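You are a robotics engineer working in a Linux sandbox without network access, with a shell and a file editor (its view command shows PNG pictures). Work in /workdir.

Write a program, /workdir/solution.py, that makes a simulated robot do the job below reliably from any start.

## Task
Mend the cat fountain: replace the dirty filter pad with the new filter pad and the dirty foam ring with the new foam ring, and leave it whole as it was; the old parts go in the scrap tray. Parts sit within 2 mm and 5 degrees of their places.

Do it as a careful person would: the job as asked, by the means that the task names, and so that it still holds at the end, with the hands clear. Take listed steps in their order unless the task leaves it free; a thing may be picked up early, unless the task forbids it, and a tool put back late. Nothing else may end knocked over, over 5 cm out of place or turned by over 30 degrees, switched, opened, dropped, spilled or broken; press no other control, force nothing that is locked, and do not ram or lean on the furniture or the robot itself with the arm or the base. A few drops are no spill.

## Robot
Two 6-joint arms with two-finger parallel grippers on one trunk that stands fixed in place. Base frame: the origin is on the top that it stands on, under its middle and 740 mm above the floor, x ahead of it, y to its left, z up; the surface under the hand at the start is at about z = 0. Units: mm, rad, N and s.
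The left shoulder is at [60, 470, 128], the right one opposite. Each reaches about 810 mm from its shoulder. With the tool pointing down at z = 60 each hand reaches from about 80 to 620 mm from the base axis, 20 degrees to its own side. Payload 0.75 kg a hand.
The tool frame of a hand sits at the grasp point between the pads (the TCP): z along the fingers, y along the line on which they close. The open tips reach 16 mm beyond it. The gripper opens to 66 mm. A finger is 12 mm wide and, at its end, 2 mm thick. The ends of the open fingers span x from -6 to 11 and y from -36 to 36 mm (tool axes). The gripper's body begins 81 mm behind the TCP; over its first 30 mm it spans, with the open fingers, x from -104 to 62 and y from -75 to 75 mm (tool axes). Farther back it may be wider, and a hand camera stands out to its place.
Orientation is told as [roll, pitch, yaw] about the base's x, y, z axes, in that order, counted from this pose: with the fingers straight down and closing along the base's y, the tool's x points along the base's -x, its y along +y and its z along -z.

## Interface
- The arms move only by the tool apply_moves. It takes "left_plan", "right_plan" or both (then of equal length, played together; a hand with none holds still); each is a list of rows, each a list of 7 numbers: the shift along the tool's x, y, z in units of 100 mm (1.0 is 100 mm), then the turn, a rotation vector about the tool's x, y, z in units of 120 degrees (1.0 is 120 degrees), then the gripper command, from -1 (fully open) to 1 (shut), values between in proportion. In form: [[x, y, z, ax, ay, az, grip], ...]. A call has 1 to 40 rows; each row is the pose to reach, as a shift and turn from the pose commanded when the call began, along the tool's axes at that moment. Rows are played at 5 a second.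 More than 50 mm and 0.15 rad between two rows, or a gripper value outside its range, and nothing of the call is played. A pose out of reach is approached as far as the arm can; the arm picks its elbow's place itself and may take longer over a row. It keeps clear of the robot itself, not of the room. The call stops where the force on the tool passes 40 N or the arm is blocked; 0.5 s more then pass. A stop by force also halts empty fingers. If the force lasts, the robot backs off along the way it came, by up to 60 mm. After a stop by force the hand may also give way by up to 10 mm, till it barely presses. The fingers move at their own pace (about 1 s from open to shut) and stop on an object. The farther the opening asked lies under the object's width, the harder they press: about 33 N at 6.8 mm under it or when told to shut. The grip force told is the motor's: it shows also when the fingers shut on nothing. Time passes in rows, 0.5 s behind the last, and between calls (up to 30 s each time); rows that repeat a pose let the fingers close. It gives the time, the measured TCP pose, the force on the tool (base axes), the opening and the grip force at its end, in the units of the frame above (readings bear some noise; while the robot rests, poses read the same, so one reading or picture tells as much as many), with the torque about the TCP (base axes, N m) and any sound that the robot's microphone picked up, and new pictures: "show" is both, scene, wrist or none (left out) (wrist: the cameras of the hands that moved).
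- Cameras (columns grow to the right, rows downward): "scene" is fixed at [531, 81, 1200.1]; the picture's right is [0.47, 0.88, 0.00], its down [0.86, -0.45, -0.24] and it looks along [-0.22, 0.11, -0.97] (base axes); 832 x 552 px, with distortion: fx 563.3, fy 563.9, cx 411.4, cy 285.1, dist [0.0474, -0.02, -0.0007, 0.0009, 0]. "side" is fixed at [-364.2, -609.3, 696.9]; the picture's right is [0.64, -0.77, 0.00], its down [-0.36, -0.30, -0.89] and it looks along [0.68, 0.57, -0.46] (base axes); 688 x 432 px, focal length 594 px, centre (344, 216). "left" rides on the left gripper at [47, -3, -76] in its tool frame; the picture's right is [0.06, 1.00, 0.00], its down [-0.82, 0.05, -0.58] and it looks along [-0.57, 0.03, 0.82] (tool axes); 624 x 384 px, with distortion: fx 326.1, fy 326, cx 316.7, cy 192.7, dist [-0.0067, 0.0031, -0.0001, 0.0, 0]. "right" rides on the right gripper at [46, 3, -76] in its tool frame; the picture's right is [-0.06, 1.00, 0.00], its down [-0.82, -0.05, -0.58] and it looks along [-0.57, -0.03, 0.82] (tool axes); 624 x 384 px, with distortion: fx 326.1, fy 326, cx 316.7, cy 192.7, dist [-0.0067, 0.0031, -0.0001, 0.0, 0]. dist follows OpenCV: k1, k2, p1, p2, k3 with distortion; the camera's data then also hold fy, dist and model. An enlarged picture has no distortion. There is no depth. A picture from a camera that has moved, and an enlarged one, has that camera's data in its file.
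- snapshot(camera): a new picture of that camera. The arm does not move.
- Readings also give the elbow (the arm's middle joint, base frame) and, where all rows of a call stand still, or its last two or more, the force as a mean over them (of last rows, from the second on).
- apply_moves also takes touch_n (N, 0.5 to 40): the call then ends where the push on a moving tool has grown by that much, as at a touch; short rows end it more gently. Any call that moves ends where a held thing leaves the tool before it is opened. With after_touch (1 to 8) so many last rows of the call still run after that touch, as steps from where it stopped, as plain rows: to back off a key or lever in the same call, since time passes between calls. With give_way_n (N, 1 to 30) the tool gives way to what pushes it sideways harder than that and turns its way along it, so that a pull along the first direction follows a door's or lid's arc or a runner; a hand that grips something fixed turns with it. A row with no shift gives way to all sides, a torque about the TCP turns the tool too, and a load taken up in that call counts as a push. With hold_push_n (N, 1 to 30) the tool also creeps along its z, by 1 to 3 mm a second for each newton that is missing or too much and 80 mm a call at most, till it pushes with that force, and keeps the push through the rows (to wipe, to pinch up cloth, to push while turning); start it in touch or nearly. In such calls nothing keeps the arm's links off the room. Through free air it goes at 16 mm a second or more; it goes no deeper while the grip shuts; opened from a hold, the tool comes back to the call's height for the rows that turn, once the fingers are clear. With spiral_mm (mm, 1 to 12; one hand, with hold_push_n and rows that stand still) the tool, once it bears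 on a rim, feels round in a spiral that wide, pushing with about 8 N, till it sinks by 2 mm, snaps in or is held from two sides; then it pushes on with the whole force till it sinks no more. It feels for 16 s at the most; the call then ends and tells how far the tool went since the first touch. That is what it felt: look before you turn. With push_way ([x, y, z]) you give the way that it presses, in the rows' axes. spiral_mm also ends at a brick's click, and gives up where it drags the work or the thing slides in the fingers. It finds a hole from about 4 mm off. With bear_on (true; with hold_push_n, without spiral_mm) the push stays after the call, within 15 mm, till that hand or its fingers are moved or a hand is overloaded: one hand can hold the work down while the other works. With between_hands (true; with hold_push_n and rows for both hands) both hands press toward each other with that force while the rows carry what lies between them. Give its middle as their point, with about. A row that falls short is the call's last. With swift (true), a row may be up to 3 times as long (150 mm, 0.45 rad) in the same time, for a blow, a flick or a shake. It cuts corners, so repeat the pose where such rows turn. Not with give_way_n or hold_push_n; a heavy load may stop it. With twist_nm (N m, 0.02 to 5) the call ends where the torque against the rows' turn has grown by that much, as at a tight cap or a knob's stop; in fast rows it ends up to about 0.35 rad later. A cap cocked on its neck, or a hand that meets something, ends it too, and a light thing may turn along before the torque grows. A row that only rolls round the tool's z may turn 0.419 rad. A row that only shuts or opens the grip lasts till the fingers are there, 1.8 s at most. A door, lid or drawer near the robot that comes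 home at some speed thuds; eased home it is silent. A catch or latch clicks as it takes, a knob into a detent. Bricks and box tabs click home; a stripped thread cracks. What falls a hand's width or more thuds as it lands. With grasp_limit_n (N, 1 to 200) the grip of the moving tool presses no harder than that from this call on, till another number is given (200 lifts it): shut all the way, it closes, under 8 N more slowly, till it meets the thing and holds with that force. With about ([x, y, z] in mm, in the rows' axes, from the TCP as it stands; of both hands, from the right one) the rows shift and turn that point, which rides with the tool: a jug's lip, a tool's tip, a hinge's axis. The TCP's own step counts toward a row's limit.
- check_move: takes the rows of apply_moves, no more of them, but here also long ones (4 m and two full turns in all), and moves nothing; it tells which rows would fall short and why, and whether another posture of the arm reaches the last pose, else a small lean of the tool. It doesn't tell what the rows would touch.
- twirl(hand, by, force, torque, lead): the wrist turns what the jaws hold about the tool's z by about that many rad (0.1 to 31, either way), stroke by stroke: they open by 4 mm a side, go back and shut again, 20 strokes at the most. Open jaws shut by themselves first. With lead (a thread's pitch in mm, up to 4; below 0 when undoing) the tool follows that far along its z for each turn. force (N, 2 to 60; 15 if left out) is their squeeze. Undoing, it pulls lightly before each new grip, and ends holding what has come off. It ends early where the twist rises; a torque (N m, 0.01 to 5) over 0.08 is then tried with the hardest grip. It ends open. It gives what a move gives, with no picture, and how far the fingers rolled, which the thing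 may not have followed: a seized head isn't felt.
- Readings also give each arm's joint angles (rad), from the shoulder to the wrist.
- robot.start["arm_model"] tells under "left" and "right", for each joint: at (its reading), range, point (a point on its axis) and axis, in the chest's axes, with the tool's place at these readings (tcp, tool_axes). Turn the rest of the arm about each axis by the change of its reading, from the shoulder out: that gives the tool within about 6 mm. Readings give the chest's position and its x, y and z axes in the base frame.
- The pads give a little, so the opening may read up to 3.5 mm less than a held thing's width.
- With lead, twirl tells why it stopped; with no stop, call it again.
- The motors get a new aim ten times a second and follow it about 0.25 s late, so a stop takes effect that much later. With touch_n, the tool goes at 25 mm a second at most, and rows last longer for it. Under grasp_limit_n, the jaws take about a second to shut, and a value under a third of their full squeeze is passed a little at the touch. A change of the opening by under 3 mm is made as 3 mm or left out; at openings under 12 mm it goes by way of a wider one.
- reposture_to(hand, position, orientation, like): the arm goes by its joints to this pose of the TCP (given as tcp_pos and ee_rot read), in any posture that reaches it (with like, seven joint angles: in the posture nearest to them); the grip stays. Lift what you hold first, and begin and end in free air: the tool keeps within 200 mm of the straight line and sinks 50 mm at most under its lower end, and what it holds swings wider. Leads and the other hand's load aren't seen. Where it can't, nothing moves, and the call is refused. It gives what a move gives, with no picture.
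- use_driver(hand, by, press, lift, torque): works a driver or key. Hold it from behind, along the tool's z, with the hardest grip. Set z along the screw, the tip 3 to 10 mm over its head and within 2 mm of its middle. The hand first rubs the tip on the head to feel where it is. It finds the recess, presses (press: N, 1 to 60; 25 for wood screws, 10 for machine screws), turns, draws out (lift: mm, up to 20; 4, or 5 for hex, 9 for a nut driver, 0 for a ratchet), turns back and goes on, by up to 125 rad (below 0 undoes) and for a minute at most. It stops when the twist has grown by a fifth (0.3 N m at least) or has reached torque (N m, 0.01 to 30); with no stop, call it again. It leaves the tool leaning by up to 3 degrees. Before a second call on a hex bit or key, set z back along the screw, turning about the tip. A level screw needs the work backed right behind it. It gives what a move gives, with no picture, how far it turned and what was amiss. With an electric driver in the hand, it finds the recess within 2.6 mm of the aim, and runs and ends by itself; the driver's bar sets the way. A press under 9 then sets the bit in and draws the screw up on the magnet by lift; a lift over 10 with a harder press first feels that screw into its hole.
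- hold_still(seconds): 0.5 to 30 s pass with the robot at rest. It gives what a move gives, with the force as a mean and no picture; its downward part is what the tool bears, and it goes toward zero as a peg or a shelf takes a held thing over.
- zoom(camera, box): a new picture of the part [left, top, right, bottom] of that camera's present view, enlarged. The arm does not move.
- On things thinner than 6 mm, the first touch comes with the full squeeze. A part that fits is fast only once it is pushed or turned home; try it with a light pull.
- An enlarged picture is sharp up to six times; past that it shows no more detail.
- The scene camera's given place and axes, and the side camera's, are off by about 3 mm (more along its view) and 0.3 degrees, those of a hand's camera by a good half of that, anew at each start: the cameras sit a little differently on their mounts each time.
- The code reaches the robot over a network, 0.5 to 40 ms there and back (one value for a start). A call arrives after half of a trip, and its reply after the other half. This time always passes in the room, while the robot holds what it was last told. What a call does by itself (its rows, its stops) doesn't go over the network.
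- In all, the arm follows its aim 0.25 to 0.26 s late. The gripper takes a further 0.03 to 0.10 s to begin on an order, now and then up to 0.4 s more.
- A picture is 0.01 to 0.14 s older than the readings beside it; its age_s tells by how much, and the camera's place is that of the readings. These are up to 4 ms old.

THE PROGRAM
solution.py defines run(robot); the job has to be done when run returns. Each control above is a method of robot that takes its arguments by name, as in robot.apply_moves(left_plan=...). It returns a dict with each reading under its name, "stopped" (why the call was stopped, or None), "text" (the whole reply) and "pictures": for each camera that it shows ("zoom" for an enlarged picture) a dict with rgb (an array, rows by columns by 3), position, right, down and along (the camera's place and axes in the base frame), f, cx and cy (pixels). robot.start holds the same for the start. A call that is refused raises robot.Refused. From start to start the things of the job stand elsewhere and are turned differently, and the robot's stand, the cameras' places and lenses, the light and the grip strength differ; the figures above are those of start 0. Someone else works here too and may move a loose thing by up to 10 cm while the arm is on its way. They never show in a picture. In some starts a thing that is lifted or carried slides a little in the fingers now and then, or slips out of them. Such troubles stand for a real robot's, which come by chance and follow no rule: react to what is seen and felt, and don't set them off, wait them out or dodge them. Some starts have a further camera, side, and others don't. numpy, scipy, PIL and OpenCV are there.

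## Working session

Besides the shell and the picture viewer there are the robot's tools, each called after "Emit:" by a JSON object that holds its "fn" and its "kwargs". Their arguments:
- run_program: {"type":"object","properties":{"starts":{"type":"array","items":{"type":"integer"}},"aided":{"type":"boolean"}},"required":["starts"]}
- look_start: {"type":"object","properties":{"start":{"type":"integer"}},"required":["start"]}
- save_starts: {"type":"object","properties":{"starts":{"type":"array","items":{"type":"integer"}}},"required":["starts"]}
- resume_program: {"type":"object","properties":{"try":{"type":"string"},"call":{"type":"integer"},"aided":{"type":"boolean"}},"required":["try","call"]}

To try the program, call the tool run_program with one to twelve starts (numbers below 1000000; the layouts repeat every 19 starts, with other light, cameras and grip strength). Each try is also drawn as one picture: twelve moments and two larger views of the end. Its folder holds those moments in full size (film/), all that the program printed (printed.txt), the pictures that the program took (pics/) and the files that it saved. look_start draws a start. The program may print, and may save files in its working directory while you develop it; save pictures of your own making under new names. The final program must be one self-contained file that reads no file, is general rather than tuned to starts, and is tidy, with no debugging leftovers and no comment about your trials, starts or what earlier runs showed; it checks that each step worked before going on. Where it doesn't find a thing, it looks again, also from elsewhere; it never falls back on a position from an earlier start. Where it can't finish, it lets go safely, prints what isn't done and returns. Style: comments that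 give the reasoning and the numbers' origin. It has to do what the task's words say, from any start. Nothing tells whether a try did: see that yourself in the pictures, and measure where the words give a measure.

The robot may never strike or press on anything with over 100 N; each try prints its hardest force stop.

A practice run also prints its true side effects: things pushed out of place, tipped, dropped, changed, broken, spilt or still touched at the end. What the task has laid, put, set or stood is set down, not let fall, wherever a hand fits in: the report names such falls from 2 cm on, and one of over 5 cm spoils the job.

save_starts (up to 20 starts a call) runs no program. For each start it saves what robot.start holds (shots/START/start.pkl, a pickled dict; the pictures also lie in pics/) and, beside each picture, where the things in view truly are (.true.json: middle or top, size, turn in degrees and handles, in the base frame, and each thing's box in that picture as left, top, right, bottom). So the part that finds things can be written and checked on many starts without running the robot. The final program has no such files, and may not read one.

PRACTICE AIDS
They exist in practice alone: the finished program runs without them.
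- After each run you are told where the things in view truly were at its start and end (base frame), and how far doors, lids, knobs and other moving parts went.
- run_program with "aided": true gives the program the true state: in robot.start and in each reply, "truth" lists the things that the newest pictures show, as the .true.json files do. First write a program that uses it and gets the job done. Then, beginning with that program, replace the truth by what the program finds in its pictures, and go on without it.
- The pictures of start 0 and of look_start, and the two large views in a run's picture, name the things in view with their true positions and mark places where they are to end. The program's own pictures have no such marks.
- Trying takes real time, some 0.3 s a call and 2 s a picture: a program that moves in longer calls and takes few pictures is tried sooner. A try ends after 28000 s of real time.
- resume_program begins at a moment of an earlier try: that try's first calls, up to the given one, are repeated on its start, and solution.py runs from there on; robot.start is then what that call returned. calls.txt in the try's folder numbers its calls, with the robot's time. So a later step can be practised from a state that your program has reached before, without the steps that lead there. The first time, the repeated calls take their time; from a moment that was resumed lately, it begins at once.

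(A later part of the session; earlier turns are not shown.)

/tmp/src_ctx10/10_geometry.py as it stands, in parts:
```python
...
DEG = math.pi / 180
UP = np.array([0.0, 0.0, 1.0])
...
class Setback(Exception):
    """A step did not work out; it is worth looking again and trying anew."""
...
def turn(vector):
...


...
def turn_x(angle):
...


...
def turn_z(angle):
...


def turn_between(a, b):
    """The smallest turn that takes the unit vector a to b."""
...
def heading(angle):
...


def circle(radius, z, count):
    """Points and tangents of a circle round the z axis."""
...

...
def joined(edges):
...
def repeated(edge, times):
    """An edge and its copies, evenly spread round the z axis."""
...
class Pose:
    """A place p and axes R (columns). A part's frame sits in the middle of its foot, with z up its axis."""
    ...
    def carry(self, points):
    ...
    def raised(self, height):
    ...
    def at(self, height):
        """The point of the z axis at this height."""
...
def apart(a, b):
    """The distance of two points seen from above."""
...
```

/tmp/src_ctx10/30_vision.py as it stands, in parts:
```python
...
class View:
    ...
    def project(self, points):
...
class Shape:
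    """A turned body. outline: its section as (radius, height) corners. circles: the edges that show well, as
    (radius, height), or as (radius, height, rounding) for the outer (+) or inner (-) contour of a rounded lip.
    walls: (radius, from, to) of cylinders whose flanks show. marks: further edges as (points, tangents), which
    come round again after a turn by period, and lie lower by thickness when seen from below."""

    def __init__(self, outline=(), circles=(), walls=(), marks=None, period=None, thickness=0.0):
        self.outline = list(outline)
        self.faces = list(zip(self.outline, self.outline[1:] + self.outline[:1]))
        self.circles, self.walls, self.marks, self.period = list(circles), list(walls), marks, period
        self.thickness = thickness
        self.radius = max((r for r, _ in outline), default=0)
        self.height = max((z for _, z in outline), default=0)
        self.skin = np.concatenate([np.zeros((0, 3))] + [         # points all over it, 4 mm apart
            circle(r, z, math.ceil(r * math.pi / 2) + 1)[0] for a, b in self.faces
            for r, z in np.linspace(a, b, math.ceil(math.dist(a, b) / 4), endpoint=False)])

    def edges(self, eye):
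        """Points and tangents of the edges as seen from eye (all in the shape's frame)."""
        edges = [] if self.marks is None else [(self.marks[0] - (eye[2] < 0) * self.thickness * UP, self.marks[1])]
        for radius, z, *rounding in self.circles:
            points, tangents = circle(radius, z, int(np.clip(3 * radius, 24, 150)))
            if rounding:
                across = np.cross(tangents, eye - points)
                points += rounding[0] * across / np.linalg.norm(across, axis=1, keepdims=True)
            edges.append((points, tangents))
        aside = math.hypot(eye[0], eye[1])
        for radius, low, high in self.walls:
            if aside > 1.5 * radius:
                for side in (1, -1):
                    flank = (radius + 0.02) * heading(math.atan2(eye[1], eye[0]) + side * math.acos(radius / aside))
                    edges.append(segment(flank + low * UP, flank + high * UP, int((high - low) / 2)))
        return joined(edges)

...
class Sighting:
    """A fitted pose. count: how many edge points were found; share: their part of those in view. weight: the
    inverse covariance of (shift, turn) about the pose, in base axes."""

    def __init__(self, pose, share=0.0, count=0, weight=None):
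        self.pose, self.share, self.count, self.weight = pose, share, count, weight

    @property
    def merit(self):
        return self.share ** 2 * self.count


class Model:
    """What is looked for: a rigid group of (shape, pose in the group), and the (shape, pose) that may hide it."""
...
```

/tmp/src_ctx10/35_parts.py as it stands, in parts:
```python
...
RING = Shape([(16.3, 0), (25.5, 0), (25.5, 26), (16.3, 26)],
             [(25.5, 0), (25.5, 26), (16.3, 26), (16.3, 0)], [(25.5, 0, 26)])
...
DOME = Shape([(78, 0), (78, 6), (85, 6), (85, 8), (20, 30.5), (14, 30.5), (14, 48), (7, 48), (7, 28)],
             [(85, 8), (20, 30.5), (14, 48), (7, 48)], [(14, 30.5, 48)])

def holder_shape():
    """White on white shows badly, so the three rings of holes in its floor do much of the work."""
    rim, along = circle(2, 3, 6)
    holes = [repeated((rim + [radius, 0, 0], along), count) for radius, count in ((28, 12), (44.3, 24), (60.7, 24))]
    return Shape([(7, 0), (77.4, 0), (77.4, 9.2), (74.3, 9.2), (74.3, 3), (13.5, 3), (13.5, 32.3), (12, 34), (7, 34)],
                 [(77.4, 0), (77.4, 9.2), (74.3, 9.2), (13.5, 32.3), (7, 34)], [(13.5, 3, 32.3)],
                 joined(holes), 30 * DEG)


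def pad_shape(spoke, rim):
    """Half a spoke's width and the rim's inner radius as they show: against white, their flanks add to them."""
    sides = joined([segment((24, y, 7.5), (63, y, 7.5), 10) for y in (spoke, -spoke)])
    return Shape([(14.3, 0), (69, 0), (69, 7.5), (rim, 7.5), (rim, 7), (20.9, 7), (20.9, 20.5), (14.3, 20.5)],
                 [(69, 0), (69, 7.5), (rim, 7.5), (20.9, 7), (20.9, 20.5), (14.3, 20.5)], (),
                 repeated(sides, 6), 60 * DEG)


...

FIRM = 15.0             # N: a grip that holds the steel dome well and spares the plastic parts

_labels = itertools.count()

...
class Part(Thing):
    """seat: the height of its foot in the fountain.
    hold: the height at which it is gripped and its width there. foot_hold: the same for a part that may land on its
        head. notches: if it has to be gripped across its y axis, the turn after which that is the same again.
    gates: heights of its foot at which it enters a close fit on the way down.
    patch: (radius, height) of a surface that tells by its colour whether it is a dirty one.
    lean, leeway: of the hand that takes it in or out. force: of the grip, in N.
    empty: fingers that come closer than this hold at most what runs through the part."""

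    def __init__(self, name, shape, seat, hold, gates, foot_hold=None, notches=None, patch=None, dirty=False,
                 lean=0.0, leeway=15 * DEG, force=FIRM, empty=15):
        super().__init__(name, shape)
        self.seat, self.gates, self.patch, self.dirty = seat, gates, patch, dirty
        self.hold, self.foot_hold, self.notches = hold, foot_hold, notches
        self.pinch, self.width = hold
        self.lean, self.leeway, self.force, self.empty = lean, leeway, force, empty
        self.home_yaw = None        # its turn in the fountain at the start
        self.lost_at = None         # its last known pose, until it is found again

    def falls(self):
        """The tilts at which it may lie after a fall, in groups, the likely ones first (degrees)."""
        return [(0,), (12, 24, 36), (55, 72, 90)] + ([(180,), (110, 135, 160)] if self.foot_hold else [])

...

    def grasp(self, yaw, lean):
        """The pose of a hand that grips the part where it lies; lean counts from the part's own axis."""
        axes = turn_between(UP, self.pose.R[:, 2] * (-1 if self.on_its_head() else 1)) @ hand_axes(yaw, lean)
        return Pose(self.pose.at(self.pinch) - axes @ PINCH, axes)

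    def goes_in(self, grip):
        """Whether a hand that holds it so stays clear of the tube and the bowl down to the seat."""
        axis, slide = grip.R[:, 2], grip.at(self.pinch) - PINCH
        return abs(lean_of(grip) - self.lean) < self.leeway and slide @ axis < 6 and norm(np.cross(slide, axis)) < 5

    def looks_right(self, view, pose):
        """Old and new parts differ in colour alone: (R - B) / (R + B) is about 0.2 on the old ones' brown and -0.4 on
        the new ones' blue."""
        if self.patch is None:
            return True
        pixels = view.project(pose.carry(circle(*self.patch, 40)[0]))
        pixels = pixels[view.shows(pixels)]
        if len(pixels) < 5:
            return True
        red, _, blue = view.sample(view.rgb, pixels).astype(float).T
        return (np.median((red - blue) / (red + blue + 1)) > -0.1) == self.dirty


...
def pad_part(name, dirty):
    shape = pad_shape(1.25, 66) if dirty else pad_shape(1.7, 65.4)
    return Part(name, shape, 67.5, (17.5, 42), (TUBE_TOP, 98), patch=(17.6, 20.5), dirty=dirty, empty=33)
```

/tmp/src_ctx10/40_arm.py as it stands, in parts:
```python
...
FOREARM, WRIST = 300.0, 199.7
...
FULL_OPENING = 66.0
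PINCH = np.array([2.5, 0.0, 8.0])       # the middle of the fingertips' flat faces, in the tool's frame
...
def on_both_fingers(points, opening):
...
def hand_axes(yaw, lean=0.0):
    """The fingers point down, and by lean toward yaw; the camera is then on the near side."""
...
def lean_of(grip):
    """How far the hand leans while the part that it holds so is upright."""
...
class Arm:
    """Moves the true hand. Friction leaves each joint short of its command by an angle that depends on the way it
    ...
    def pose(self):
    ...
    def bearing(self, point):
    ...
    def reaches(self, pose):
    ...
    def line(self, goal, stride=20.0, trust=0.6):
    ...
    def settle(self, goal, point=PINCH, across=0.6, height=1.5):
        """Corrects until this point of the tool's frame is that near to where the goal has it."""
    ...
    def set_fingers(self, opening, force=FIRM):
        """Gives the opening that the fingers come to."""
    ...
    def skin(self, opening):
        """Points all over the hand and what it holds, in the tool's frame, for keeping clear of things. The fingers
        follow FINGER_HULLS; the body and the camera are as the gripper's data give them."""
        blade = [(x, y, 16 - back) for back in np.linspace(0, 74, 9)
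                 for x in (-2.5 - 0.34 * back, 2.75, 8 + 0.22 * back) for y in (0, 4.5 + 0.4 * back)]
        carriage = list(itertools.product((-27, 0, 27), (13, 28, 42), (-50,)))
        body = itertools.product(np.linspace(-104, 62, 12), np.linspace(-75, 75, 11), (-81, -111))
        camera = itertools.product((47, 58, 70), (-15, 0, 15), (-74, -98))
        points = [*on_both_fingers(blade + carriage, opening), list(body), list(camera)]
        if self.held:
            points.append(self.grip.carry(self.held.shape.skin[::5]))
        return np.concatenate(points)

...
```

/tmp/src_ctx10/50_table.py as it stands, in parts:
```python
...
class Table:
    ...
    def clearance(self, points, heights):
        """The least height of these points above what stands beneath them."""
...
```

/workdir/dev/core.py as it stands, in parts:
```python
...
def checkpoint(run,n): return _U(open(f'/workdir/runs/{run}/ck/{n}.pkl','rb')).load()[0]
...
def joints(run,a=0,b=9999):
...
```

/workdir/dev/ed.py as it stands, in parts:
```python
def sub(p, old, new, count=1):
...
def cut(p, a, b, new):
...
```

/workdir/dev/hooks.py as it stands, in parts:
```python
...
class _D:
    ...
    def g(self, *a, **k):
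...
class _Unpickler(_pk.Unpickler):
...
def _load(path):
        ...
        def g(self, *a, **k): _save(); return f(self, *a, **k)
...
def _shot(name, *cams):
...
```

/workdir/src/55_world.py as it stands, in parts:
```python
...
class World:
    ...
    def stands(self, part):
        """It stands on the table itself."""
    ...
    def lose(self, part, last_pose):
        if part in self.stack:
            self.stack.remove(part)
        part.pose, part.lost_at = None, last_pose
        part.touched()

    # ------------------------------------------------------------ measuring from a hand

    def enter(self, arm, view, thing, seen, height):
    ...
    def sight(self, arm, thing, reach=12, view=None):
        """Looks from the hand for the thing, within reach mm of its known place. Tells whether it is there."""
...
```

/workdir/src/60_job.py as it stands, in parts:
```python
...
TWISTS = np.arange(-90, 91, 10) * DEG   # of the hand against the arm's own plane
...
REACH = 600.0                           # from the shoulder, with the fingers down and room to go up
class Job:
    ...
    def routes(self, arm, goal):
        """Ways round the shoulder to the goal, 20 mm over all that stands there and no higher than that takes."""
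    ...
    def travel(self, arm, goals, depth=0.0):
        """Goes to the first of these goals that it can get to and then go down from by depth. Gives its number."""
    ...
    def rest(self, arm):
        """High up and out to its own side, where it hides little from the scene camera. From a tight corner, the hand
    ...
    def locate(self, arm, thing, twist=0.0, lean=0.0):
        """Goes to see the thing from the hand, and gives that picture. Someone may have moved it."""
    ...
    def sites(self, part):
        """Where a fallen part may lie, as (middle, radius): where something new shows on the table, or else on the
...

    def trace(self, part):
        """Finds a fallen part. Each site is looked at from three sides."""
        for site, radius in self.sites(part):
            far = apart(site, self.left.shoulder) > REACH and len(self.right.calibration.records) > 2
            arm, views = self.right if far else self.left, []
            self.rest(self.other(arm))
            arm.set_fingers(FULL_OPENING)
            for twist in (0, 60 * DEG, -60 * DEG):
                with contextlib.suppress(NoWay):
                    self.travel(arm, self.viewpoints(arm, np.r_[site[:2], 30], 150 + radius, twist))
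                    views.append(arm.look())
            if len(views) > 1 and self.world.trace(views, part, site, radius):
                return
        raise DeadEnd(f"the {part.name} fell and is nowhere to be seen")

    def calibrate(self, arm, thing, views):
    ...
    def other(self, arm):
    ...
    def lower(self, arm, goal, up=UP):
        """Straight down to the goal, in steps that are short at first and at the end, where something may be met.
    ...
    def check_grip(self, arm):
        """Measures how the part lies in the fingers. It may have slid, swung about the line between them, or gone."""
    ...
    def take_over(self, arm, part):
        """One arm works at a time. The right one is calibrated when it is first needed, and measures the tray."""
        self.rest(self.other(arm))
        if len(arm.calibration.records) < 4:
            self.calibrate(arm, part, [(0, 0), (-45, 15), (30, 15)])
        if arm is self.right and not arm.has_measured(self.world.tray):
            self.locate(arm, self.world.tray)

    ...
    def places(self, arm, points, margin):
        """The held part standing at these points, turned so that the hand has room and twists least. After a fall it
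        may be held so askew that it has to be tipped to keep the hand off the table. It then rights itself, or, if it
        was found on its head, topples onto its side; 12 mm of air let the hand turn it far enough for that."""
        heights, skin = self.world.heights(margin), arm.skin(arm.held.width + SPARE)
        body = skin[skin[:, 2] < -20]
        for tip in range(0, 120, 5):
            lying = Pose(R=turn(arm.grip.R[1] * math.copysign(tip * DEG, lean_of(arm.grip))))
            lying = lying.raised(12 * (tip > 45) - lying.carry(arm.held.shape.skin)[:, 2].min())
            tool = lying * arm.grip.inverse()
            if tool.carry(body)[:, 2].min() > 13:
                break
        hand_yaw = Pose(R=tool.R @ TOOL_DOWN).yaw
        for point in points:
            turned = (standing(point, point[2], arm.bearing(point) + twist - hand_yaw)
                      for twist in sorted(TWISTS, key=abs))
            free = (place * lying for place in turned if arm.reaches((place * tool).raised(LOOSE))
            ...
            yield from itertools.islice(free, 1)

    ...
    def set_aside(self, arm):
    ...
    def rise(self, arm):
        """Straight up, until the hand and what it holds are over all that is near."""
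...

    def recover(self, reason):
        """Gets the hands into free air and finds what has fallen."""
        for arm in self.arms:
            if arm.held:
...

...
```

```bash
cd /workdir && cp -r src /tmp/src_ctx10b && python3 - <<'E'
exec(open('dev/ed.py').read())
V,P,A,W,J='src/30_vision.py','src/35_parts.py','src/40_arm.py','src/55_world.py','src/60_job.py'
sub(V,'''    come round again after a turn by period, and lie lower by thickness when seen from below."""

    def __init__(self, outline=(), circles=(), walls=(), marks=None, period=None, thickness=0.0):''','''    come round again after a turn by period, and lie lower by thickness when seen from below. underside: further
    circles that show from below."""

    def __init__(self, outline=(), circles=(), walls=(), marks=None, period=None, thickness=0.0, underside=()):''')
sub(V,'''        self.thickness = thickness
''','''        self.thickness, self.underside = thickness, list(underside)
''')
sub(V,'''in self.circles:
''','''in self.circles + (self.underside if eye[2] < 0 else []):
''')
sub(P,'''[(14, 30.5, 48)])''','''[(14, 30.5, 48)], underside=[(85, 6), (78, 0), (7, 28)])''')
sub(P,'''joined(holes), 30 * DEG)''','''joined(holes), 30 * DEG, thickness=3, underside=[(7, 0)])''')
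sub(P,'''repeated(sides, 6), 60 * DEG)''','''repeated(sides, 6), 60 * DEG, underside=[(66, 0), (20.9, 0), (14.3, 0)])''')
sub(P,'''    empty: fingers that come closer than this hold at most what runs through the part."""''','''    core: fingers that come closer than this hold at most what runs through the part."""''')
sub(P,'''force=FIRM, empty=15):''','''force=FIRM, core=15):''')
sub(P,'''self.force, self.empty = lean, leeway, force, empty''','''self.force, self.core = lean, leeway, force, core''')
sub(P,'''dirty=dirty, empty=33)''','''dirty=dirty, core=33)''')
sub(P,'''    def falls(self):''','''    @property
    def empty(self):
        """Fingers that come closer than this do not hold the part. Only a rim is thinner than the core."""
        return self.core if self.width > self.core else 2

    def falls(self):''')
sub(P,'''+ ([(180,), (110, 135, 160)] if self.foot_hold else [])''','''+ ([] if self.shape is RING else [(180,), (110, 135, 160)])''')
sub(P,'''    def grasp(self, yaw, lean):''','''    def is_flipped(self):
        """It is one of the discs, and lies with its hub underneath."""
        return bool(self.pose) and self.shape.radius > 50 and self.pose.tilt > 90 * DEG

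    def grasp(self, yaw, lean):''')
sub(P,'''    def goes_in(self, grip):''','''    def rim_grasp(self, yaw, lean):
        """The pose of a hand that leans sideways to take a flipped disc by its rim, and the disc's pose in its fingers
        once these have straightened it. The lower finger passes the rim by 4 mm and reaches 11 mm under it."""
        radius, height = max(self.shape.outline)
        side, level = math.copysign(1, lean), turn_between(UP, -self.pose.R[:, 2]) @ hand_axes(yaw)
        axes, rim = level @ turn_x(lean), np.array([PINCH[0], side * (RIM_OPENING / 2 - 4), 16 - 11])
        return (Pose(self.pose.at(height) + side * radius * level[:, 1] - axes @ rim, axes),
                Pose([rim[0], -side * height / 2, rim[2] + radius], turn_x(-side * math.pi / 2) @ level.T @ self.pose.R))

    def goes_in(self, grip):''')
sub(P,'''        pixels = view.project(pose.carry(circle(*self.patch, 40)[0]))''','''        radius, height = self.patch
        pixels = view.project(pose.carry(circle(radius, height if pose.tilt < 90 * DEG else 0, 40)[0]))''')
sub(P,'''_labels = itertools''','''RIM_OPENING = 40.0      # of fingers that come at a disc's rim aslant

_labels = itertools''')
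sub(P,'''plastic parts

RIM''','''plastic parts
RIM''')
sub(A,'''        points = [*on_both_fingers(blade + carriage, opening), list(body), list(camera)]''','''        wrist = itertools.product((-40, 0, 40), (-40, 0, 40), (-140, -170, -WRIST))
        points = [*on_both_fingers(blade + carriage, opening), list(body), list(camera), list(wrist)]''')
sub(J,'''        for tip in range(0, 120, 5):
            lying = Pose(R=turn(arm.grip.R[1] * math.copysign(tip * DEG, lean_of(arm.grip))))
''','''        axis = heading(math.atan2(arm.grip.R[2, 0], -arm.grip.R[2, 1]))     # level, and across the fingers
        for tip in range(0, 120, 5):
            lying = Pose(R=turn(tip * DEG * axis))
''')
sub(J,'''    def trace(self, part):
        """Finds a fallen part. Each site is looked at from three sides."""
        for site, radius in self.sites(part):
            far = apart(site, self.left.shoulder) > REACH and len(self.right.calibration.records) > 2
            arm, views = self.right if far else self.left, []
            self.rest(self.other(arm))
            arm.set_fingers(FULL_OPENING)
''','''    def arm_for(self, site):
        """The left one, unless the site is far and the right one is calibrated. The other gets out of its way."""
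        far = apart(site, self.left.shoulder) > REACH and len(self.right.calibration.records) > 2
        self.rest(self.left if far else self.right)
        return self.right if far else self.left

    def trace(self, part):
        """Finds a fallen part. Each site is looked at from three sides."""
        for site, radius in self.sites(part):
            arm, views = self.arm_for(site), []
            arm.set_fingers(FULL_OPENING)
''')
sub(J,'''    def recover(self, reason):
        """Gets the hands into free air and finds what has fallen."""''','''    def turn_over(self, arm, part):
        """A flipped disc is taken by its rim, at as flat a slant as the hand has room for, and laid over like a page."""
        arm.set_fingers(RIM_OPENING)
        heights, skin = self.world.heights(10, but=part), arm.skin(RIM_OPENING)
        ways = itertools.product(np.array([50, -50, 60, -60, 75, -75, 90, -90]) * DEG, TWISTS)
        ways = [(arm.bearing(part.pose.p) + twist, lean)
                for lean, twist in sorted(ways, key=lambda way: way[1] ** 2 - 5 * abs(way[0]))]
        grasps = {way: part.rim_grasp(*way)[0] for way in ways}
        ways = [way for way, grasp in grasps.items() if grasp.tilt > 118 * DEG and arm.reaches(grasp)
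                and self.table.clearance(grasp.carry(skin[skin[:, 2] < -20]), heights) > 5]
        way = ways[self.travel(arm, [grasps[way] * Pose().raised(-35) for way in ways])]
        self.world.sight(arm, part)
        grasp, grip = part.rim_grasp(*way)
        arm.settle(grasp * Pose().raised(-35))
        if self.lower(arm, grasp, -grasp.R[:, 2]) > 4:
            arm.line(grasp * Pose().raised(-35))
            raise Setback(f"the fingers did not get round the rim of the {part.name}")
        arm.set_fingers(0, part.force)
        arm.held, arm.grip, part.pose, part.width = part, grip, None, 8
        self.rise(arm)
        self.check_grip(arm)
        self.set_aside(arm)

    def recover(self, reason):
        """Gets the hands into free air, finds what has fallen, and turns a flipped disc back over."""''')
sub(J,'''            part.lost_at = None

    def insist''','''            part.lost_at = None
            if part.is_flipped():
                self.turn_over(self.arm_for(part.pose.p), part)

    def insist''')
E
cat > /tmp/exp_flip.py <<'E'

def _adopt(job):
    """brings a checkpoint of an older build up to date"""
    fresh = World(job.link, [a.shoulder for a in job.arms])
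    for old, new in zip(job.world.parts + [job.world.bowl, job.world.tray], fresh.parts + [fresh.bowl, fresh.tray]):
        old.shape = new.shape
        old.__dict__.pop('empty', None)
        for k, v in new.__dict__.items(): old.__dict__.setdefault(k, v)
    job.link.readings = job.link.robot.start
_sf = Arm.set_fingers
def _sf2(self, *a, **k):
    r = _sf(self, *a, **k)
    if getattr(_D, 'film', 0): _shot(f'f{_D.calls:04d}', 'scene', self.side)
    return r
Arm.set_fingers = _sf2
_to = Job.turn_over
def _to2(self, *a):
    _D.film = 1
    try: return _to(self, *a)
    finally: _D.film = 0
Job.turn_over = _to2
def experiment(robot):
    job = _load('060_start620006/ck/194.pkl'); _adopt(job)
    part = job.world.old_pad
    job.insist(job.recover, Setback('test'))
    job.insist(job.scrap, part)
E
./build.sh /tmp/exp_flip.py; python3 - <<'E'
exec(open('/workdir/dev/core.py').read())
# the general tipping axis agrees with the former one for the usual grips
for lean in (-2,-0.6,0.5,2.2):
    R=(hand_axes(0.7,lean)).T@turn_z(0.3); g=Pose(R=R)
    print(g.R[1]*math.copysign(1,lean_of(g)), heading(math.atan2(g.R[2,0],-g.R[2,1])))
E
```

```text
2268 solution.py
[ 0.39 -0.92 -0.  ] [ 0.39 -0.92  0.  ]
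[ 0.39 -0.92 -0.  ] [ 0.39 -0.92  0.  ]
[-0.39  0.92  0.  ] [-0.39  0.92  0.  ]
[-0.39  0.92  0.  ] [-0.39  0.92  0.  ]
```

Emit:
{"fn": "resume_program", "kwargs": {"try": "060_start620006", "call": 194, "aided": true}}

```text
start 620006: the program ran to its end; ended at 365 s after 71 calls; force stops 0; side effects: cf filter old was dropped, not set down; picture: runs/061_start620006/film.png
truly, at the start (base frame, mm): cat fountain bowl middle [273.0, 128.0, 69.0], turned -93.0 degrees; foam ring middle [364.0, 323.0, 13.0], turned 156.0 degrees; filter pad middle [301.0, 555.0, 11.0], turned 76.0 degrees; steel dome middle [273.0, 128.0, 98.0], turned -93.0 degrees; flower spout middle [273.0, 128.0, 139.0], turned -93.0 degrees; scrap tray top [440.0, -120.0, 4.0], turned -90.0 degrees; leaflet middle [604.0, 230.0, 133.0], turned -90.0 degrees
truly, at the end (base frame, mm): cat fountain bowl middle [273.0, 128.0, 69.0], turned -93.0 degrees; foam ring middle [364.0, 323.0, 13.0], turned 156.0 degrees; filter holder middle [273.0, 128.0, 81.0], turned -93.0 degrees; filter pad middle [301.0, 555.0, 11.0], turned 76.0 degrees; steel dome middle [502.0, 589.0, 24.0], turned -7.0 degrees; flower spout middle [125.0, 169.0, 17.0], turned 163.0 degrees; dirty filter pad middle [171.0, -50.0, 11.0], turned 61.0 degrees; scrap tray top [440.0, -120.0, 4.0], turned -90.0 degrees
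<run_path>.DeadEnd: the left arm has no way there
calls 265 time 365 cpu 249
```

```bash
cd /workdir && dev/lg 061 194 225 'search|SYNC|GAUGE' | head -60
```

```text
194 insist . test
196 recover test
196 rise left
196 rise right
196 trace dirty filter pad
196 rest left
199 along <H[236.78 646.78 320.] lean0.0 yaw45> off[-1.26 -2.26 3.14] [0.43 -0.56 0.14] F[2.5 1.6 -2.8] w64.2
199 rest right
200 arm_for [172.52 -48.49]
200 rest right
201 set_fingers (66.0,) -> 64.2 gf0.0
204 along <H[164.64 0.24 159.27] lean0.0 yaw-78> off[1.21 -1.17 -2.51] [-0.03 0.11 -0.16] F[-2.6 14.3 -4.4] w64.2
208 along <H[126.38 -30.95 159.27] lean0.0 yaw-18> off[0.54 0.65 -0.53] [0.16 -0.17 -0.25] F[-3.3 19.1 -6.1] w64.2
212 along <H[210.78 -17.31 159.27] lean0.0 yaw-138> off[-0.43 0.3 -1.43] [0.13 0.08 0.32] F[-7.2 17.1 -6.1] w64.2
213 trace (v002,v003,v004) dirty filter pad [172.52 -48.49] 78.30
213 SUPPORT [<[171.12 -48.29 13.69] tilt0.4 yaw-8.2> share0.70 n1179]
213 SUPPORT [<[171.12 -48.3 13.65] tilt0.4 yaw9.6> share0.70 n1172]
213 SUPPORT [<[171.12 -48.31 13.66] tilt0.4 yaw-32.0> share0.70 n1178]
213 SUPPORT [<[171.12 -48.3 13.68] tilt0.4 yaw19.1> share0.70 n1173]
213 SUPPORT [<[171.12 -48.31 13.65] tilt0.4 yaw9.7> share0.70 n1171]
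213 SUPPORT [<[171.11 -48.29 13.69] tilt0.4 yaw-30.3> share0.70 n1181]
213 SUPPORT [<[171.12 -48.31 13.68] tilt0.4 yaw7.4> share0.69 n1156]
213 SUPPORT [<[171.12 -48.29 13.7] tilt0.5 yaw-30.6> share0.70 n1176]
213 SUPPORT [<[171.12 -48.3 13.68] tilt0.4 yaw-15.6> share0.69 n1171]
213 SUPPORT [<[171.11 -48.3 13.68] tilt0.4 yaw49.8> share0.70 n1187]
213 SUPPORT [<[171.13 -48.3 13.67] tilt0.4 yaw19.4> share0.70 n1172]
213 SUPPORT [<[171.12 -48.3 13.67] tilt0.4 yaw-32.1> share0.69 n1174]
213 SUPPORT [<H[171.11 -48.32 21.18] lean0.4 yaw168> share0.94 n1239]
213 SUPPORT [<H[171.11 -48.32 21.17] lean0.4 yaw167> share0.95 n1247]
213 SUPPORT [<H[171.1 -48.31 21.17] lean0.3 yaw162> share0.95 n1244]
213 = True <H[171.11 -48.32 21.17] lean0.4 yaw167> true[171. -50. 11.] foot0.0 tilt180 yaw61.0
213 arm_for [171.11 -48.32 21.17]
213 rest right
213 turn_over left dirty filter pad
214 set_fingers (40.0,) -> 39.7 gf0.1
217 !! turn_over NoWay the left arm has no way there
217 !! recover NoWay the left arm has no way there
219 recover the left arm has no way there
219 rise left
219 rest left
223 along <H[236.78 646.78 320.] lean0.0 yaw45> off[-0.75 -1.56 0.35] [-0. 0.14 -0.15] F[5.6 4.9 3.2] w39.7
223 rise right
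223 rest right
223 arm_for [171.11 -48.32 21.17]
223 rest right
223 turn_over left dirty filter pad
224 set_fingers (40.0,) -> 39.7 gf0.0
```

```bash
cd /workdir && ls runs/061*/ck; dev/lg 061 213 218 'search|GAUGE|SUPPORT' | head; cat > /tmp/t1.py <<'E'
exec(open('/workdir/dev/core.py').read())
job=checkpoint('061_start620006',196); arm=job.left; part=job.world.old_pad
part.pose=Pose([171.1,-48.3,21.2],turn_x(math.pi))
heights, skin = job.world.heights(10, but=part), arm.skin(RIM_OPENING)
for lean in (50,-50):
  for tw in TWISTS[::2]:
    g,grip=part.rim_grasp(arm.bearing(part.pose.p)+tw,lean*DEG)
    up=g*Pose().raised(-35)
    print(lean,round(tw/DEG),g.p,g.R[:,2],arm.reaches(g),arm.calibration.joints(g)/DEG,round(job.table.clearance(g.carry(skin[skin[:,2]<-20]),heights)),round(g.carry(skin)[:,2].min(),1),len(list(job.routes(arm,up))))
E
python3 /tmp/t1.py
```

```text
194.pkl
196.pkl
213 trace (v002,v003,v004) dirty filter pad [172.52 -48.49] 78.30
213 = True <H[171.11 -48.32 21.17] lean0.4 yaw167> true[171. -50. 11.] foot0.0 tilt180 yaw61.0
213 arm_for [171.11 -48.32 21.17]
213 rest right
213 turn_over left dirty filter pad
214 set_fingers (40.0,) -> 39.7 gf0.1
217 SYNC [-0. 0. 0.1] [0. -0. -0.] 0.9
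217 !! turn_over NoWay the left arm has no way there
217 !! recover NoWay the left arm has no way there
50 -90 [ 181.76 -109.98   29.17] [-0.16  0.75 -0.64] False [-77.52  76.62 -78.77   0.57 144.08  91.65] 13 0.1 0
50 -70 [ 202.22 -102.61   29.17] [-0.41  0.65 -0.64] False [-71.79  76.59 -78.77 -16.63 142.07  68.96] 13 0.1 0
50 -50 [218.92 -88.69  29.17] [-0.6   0.47 -0.64] False [-66.26  76.5  -78.77 -30.57 136.27  49.28] -6 0.1 0
50 -30 [229.85 -69.9   29.17] [-0.73  0.24 -0.64] False [-61.2   76.33 -78.77 -40.31 127.66  33.24] -6 0.1 0
50 -10 [233.7  -48.51  29.17] [-0.77 -0.03 -0.64] False [-56.95  76.08 -78.77 -46.43 116.97  19.79] -6 0.1 0
50 10 [229.99 -27.09  29.17] [-0.71 -0.29 -0.64] True [-54.05  50.11 -27.05 -48.12  87.09  27.12] -56 0.1 8
50 30 [219.18  -8.22  29.17] [-0.57 -0.51 -0.64] True [-53.33  36.62  -0.74 -57.67  66.    27.1 ] -95 0.1 8
50 50 [202.58   5.81  29.17] [-0.36 -0.68 -0.64] True [-56.08  26.33  18.84 -73.41  46.44  28.55] -95 0.1 8
50 70 [182.17  13.31  29.17] [-0.11 -0.76 -0.64] True [ -63.75   19.05   32.29 -101.67   27.75   37.59] -95 0.1 8
50 90 [160.44  13.38  29.17] [ 0.16 -0.75 -0.64] False [ -76.1    16.05   37.7  -174.04   15.27   86.39] -56 0.1 0
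-50 -90 [155.55  12.33  29.17] [ 0.16 -0.75 -0.64] False [ -77.04   16.07   37.83 -177.5    15.44  -90.84] -56 0.1 0
-50 -70 [135.75   3.36  29.17] [ 0.41 -0.65 -0.64] True [-89.66  18.69  33.12 105.36  26.52 -37.51] -565 0.1 0
-50 -50 [120.21 -11.85  29.17] [ 0.6  -0.47 -0.64] True [-97.76  25.7   20.19  75.27  45.02 -27.07] -576 0.1 0
-50 -30 [110.81 -31.45  29.17] [ 0.73 -0.24 -0.64] True [-100.85   35.79    1.01   58.81   64.49  -25.24] -586 0.1 0
-50 -10 [108.69 -53.09  29.17] [ 0.77  0.03 -0.64] True [-100.34   48.97  -24.67   48.83   85.39  -25.21] -576 0.1 0
-50 10 [114.09 -74.15  29.17] [ 0.71  0.29 -0.64] False [-97.56  76.12 -78.77  46.92 116.07 -16.83] -86 0.1 0
-50 30 [126.37 -92.09  29.17] [ 0.57  0.51 -0.64] False [-93.39  76.37 -78.77  41.05 126.92 -30.12] 13 0.1 0
-50 50 [ 144.04 -104.74   29.17] [ 0.36  0.68 -0.64] False [-88.36  76.54 -78.77  31.61 135.71 -45.9 ] 13 0.1 0
-50 70 [ 164.98 -110.6    29.17] [ 0.11  0.76 -0.64] False [-82.85  76.63 -78.77  17.98 141.77 -65.28] 13 0.1 0
-50 90 [ 186.65 -108.93   29.17] [-0.16  0.75 -0.64] False [-77.12  76.66 -78.77   0.92 144.11 -87.82] 13 0.1 0
```

```bash
cd /workdir && python3 - <<'E'
exec(open('dev/ed.py').read())
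J='src/60_job.py'
cut(J,'    def arm_for(self, site):','''            arm.set_fingers(FULL_OPENING)
            for twist''','''    def trace(self, part):
        """Finds a fallen part. Each site is looked at from three sides."""
        for site, radius in self.sites(part):
            far = apart(site, self.left.shoulder) > REACH and len(self.right.calibration.records) > 2
            arm, views = self.right if far else self.left, []
            self.rest(self.other(arm))
''')
sub(J,'''            self.calibrate(arm, part, [(0, 0), (-45, 15), (30, 15)])''','''            self.calibrate(arm, part if self.world.stands(part) else self.world.bowl, [(0, 0), (-45, 15), (30, 15)])''')
cut(J,'    def turn_over(self, arm, part):','        self.world.sight(arm, part)\n        grasp, grip','''    def rim_grips(self, arm, part):
        """The (yaw, lean) at which the hand has room to take a flipped disc, the flattest and least twisted first."""
        heights, skin, costs = self.world.heights(10, but=part), arm.skin(RIM_OPENING), {}
        for twist, lean in itertools.product(TWISTS, np.array([50, -50, 60, -60, 75, -75, 90, -90]) * DEG):
            yaw = arm.bearing(part.pose.p) + twist
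            grasp = part.rim_grasp(yaw, lean)[0]
            room = self.table.clearance(grasp.carry(skin[skin[:, 2] < -20]), heights)
            if room > 5 and grasp.tilt > 118 * DEG and arm.reaches(grasp):
                costs[yaw, lean] = twist ** 2 - 5 * abs(lean)
        return sorted(costs, key=costs.get)

    def turn_over(self, part):
        """A flipped disc is taken by its rim and laid over like a page."""
        arm = max(self.arms, key=lambda arm: len(self.rim_grips(arm, part)))
        self.take_over(arm, part)
        self.locate(arm, part)
        arm.set_fingers(RIM_OPENING)
        ways = self.rim_grips(arm, part)
        way = ways[self.travel(arm, [part.rim_grasp(*way)[0] * Pose().raised(-35) for way in ways])]
''')
sub(J,'self.turn_over(self.arm_for(part.pose.p), part)','self.turn_over(part)')
E
./build.sh /tmp/exp_flip.py
```

```text
2272 solution.py
```

Emit:
{"fn": "resume_program", "kwargs": {"try": "060_start620006", "call": 194, "aided": true}}

```text
start 620006: the program ran to its end; ended at 478 s after 125 calls; force stops 0; side effects: none; picture: runs/062_start620006/film.png
truly, at the start (base frame, mm): cat fountain bowl middle [273.0, 128.0, 69.0], turned -93.0 degrees; foam ring middle [364.0, 323.0, 13.0], turned 156.0 degrees; filter pad middle [301.0, 555.0, 11.0], turned 76.0 degrees; steel dome middle [273.0, 128.0, 98.0], turned -93.0 degrees; flower spout middle [273.0, 128.0, 139.0], turned -93.0 degrees; scrap tray top [440.0, -120.0, 4.0], turned -90.0 degrees; leaflet middle [604.0, 230.0, 133.0], turned -90.0 degrees
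truly, at the end (base frame, mm): cat fountain bowl middle [273.0, 128.0, 69.0], turned -93.0 degrees; foam ring middle [364.0, 323.0, 13.0], turned 156.0 degrees; filter holder middle [273.0, 128.0, 81.0], turned -93.0 degrees; filter pad middle [301.0, 555.0, 11.0], turned 76.0 degrees; steel dome middle [502.0, 589.0, 24.0], turned -7.0 degrees; flower spout middle [125.0, 169.0, 17.0], turned 163.0 degrees; dirty filter pad middle [444.0, -166.0, 15.0], turned 53.0 degrees; scrap tray top [440.0, -120.0, 4.0], turned -90.0 degrees; scrap tray middle [440.0, -120.0, 15.0], turned -90.0 degrees; leaflet middle [604.0, 230.0, 133.0], turned -90.0 degrees
calls 319 time 478 cpu 259
```

```bash
cd /workdir; wc -l src/*.py; ls runs | tail -5; cat build.sh; cat /tmp/exp_flip.py
```

```text
   172 src/10_geometry.py
   332 src/30_vision.py
   185 src/35_parts.py
   362 src/40_arm.py
   124 src/50_table.py
   314 src/55_world.py
   606 src/60_job.py
  2095 total
060_start620004
060_start620005
060_start620006
061_start620006
062_start620006
#!/bin/sh
# build.sh [final | experiment-file]
cd /workdir
if [ "$1" = final ]; then cat src/*.py > solution.py; else cat src/*.py dev/hooks.py $1 > solution.py; fi
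python3 -c "import ast;ast.parse(open('solution.py').read())"; wc -l solution.py

def _adopt(job):
    """brings a checkpoint of an older build up to date"""
    fresh = World(job.link, [a.shoulder for a in job.arms])
    for old, new in zip(job.world.parts + [job.world.bowl, job.world.tray], fresh.parts + [fresh.bowl, fresh.tray]):
        old.shape = new.shape
        old.__dict__.pop('empty', None)
        for k, v in new.__dict__.items(): old.__dict__.setdefault(k, v)
    job.link.readings = job.link.robot.start
_sf = Arm.set_fingers
def _sf2(self, *a, **k):
    r = _sf(self, *a, **k)
    if getattr(_D, 'film', 0): _shot(f'f{_D.calls:04d}', 'scene', self.side)
    return r
Arm.set_fingers = _sf2
_to = Job.turn_over
def _to2(self, *a):
    _D.film = 1
    try: return _to(self, *a)
    finally: _D.film = 0
Job.turn_over = _to2
def experiment(robot):
    job = _load('060_start620006/ck/194.pkl'); _adopt(job)
    part = job.world.old_pad
    job.insist(job.recover, Setback('test'))
    job.insist(job.scrap, part)
```

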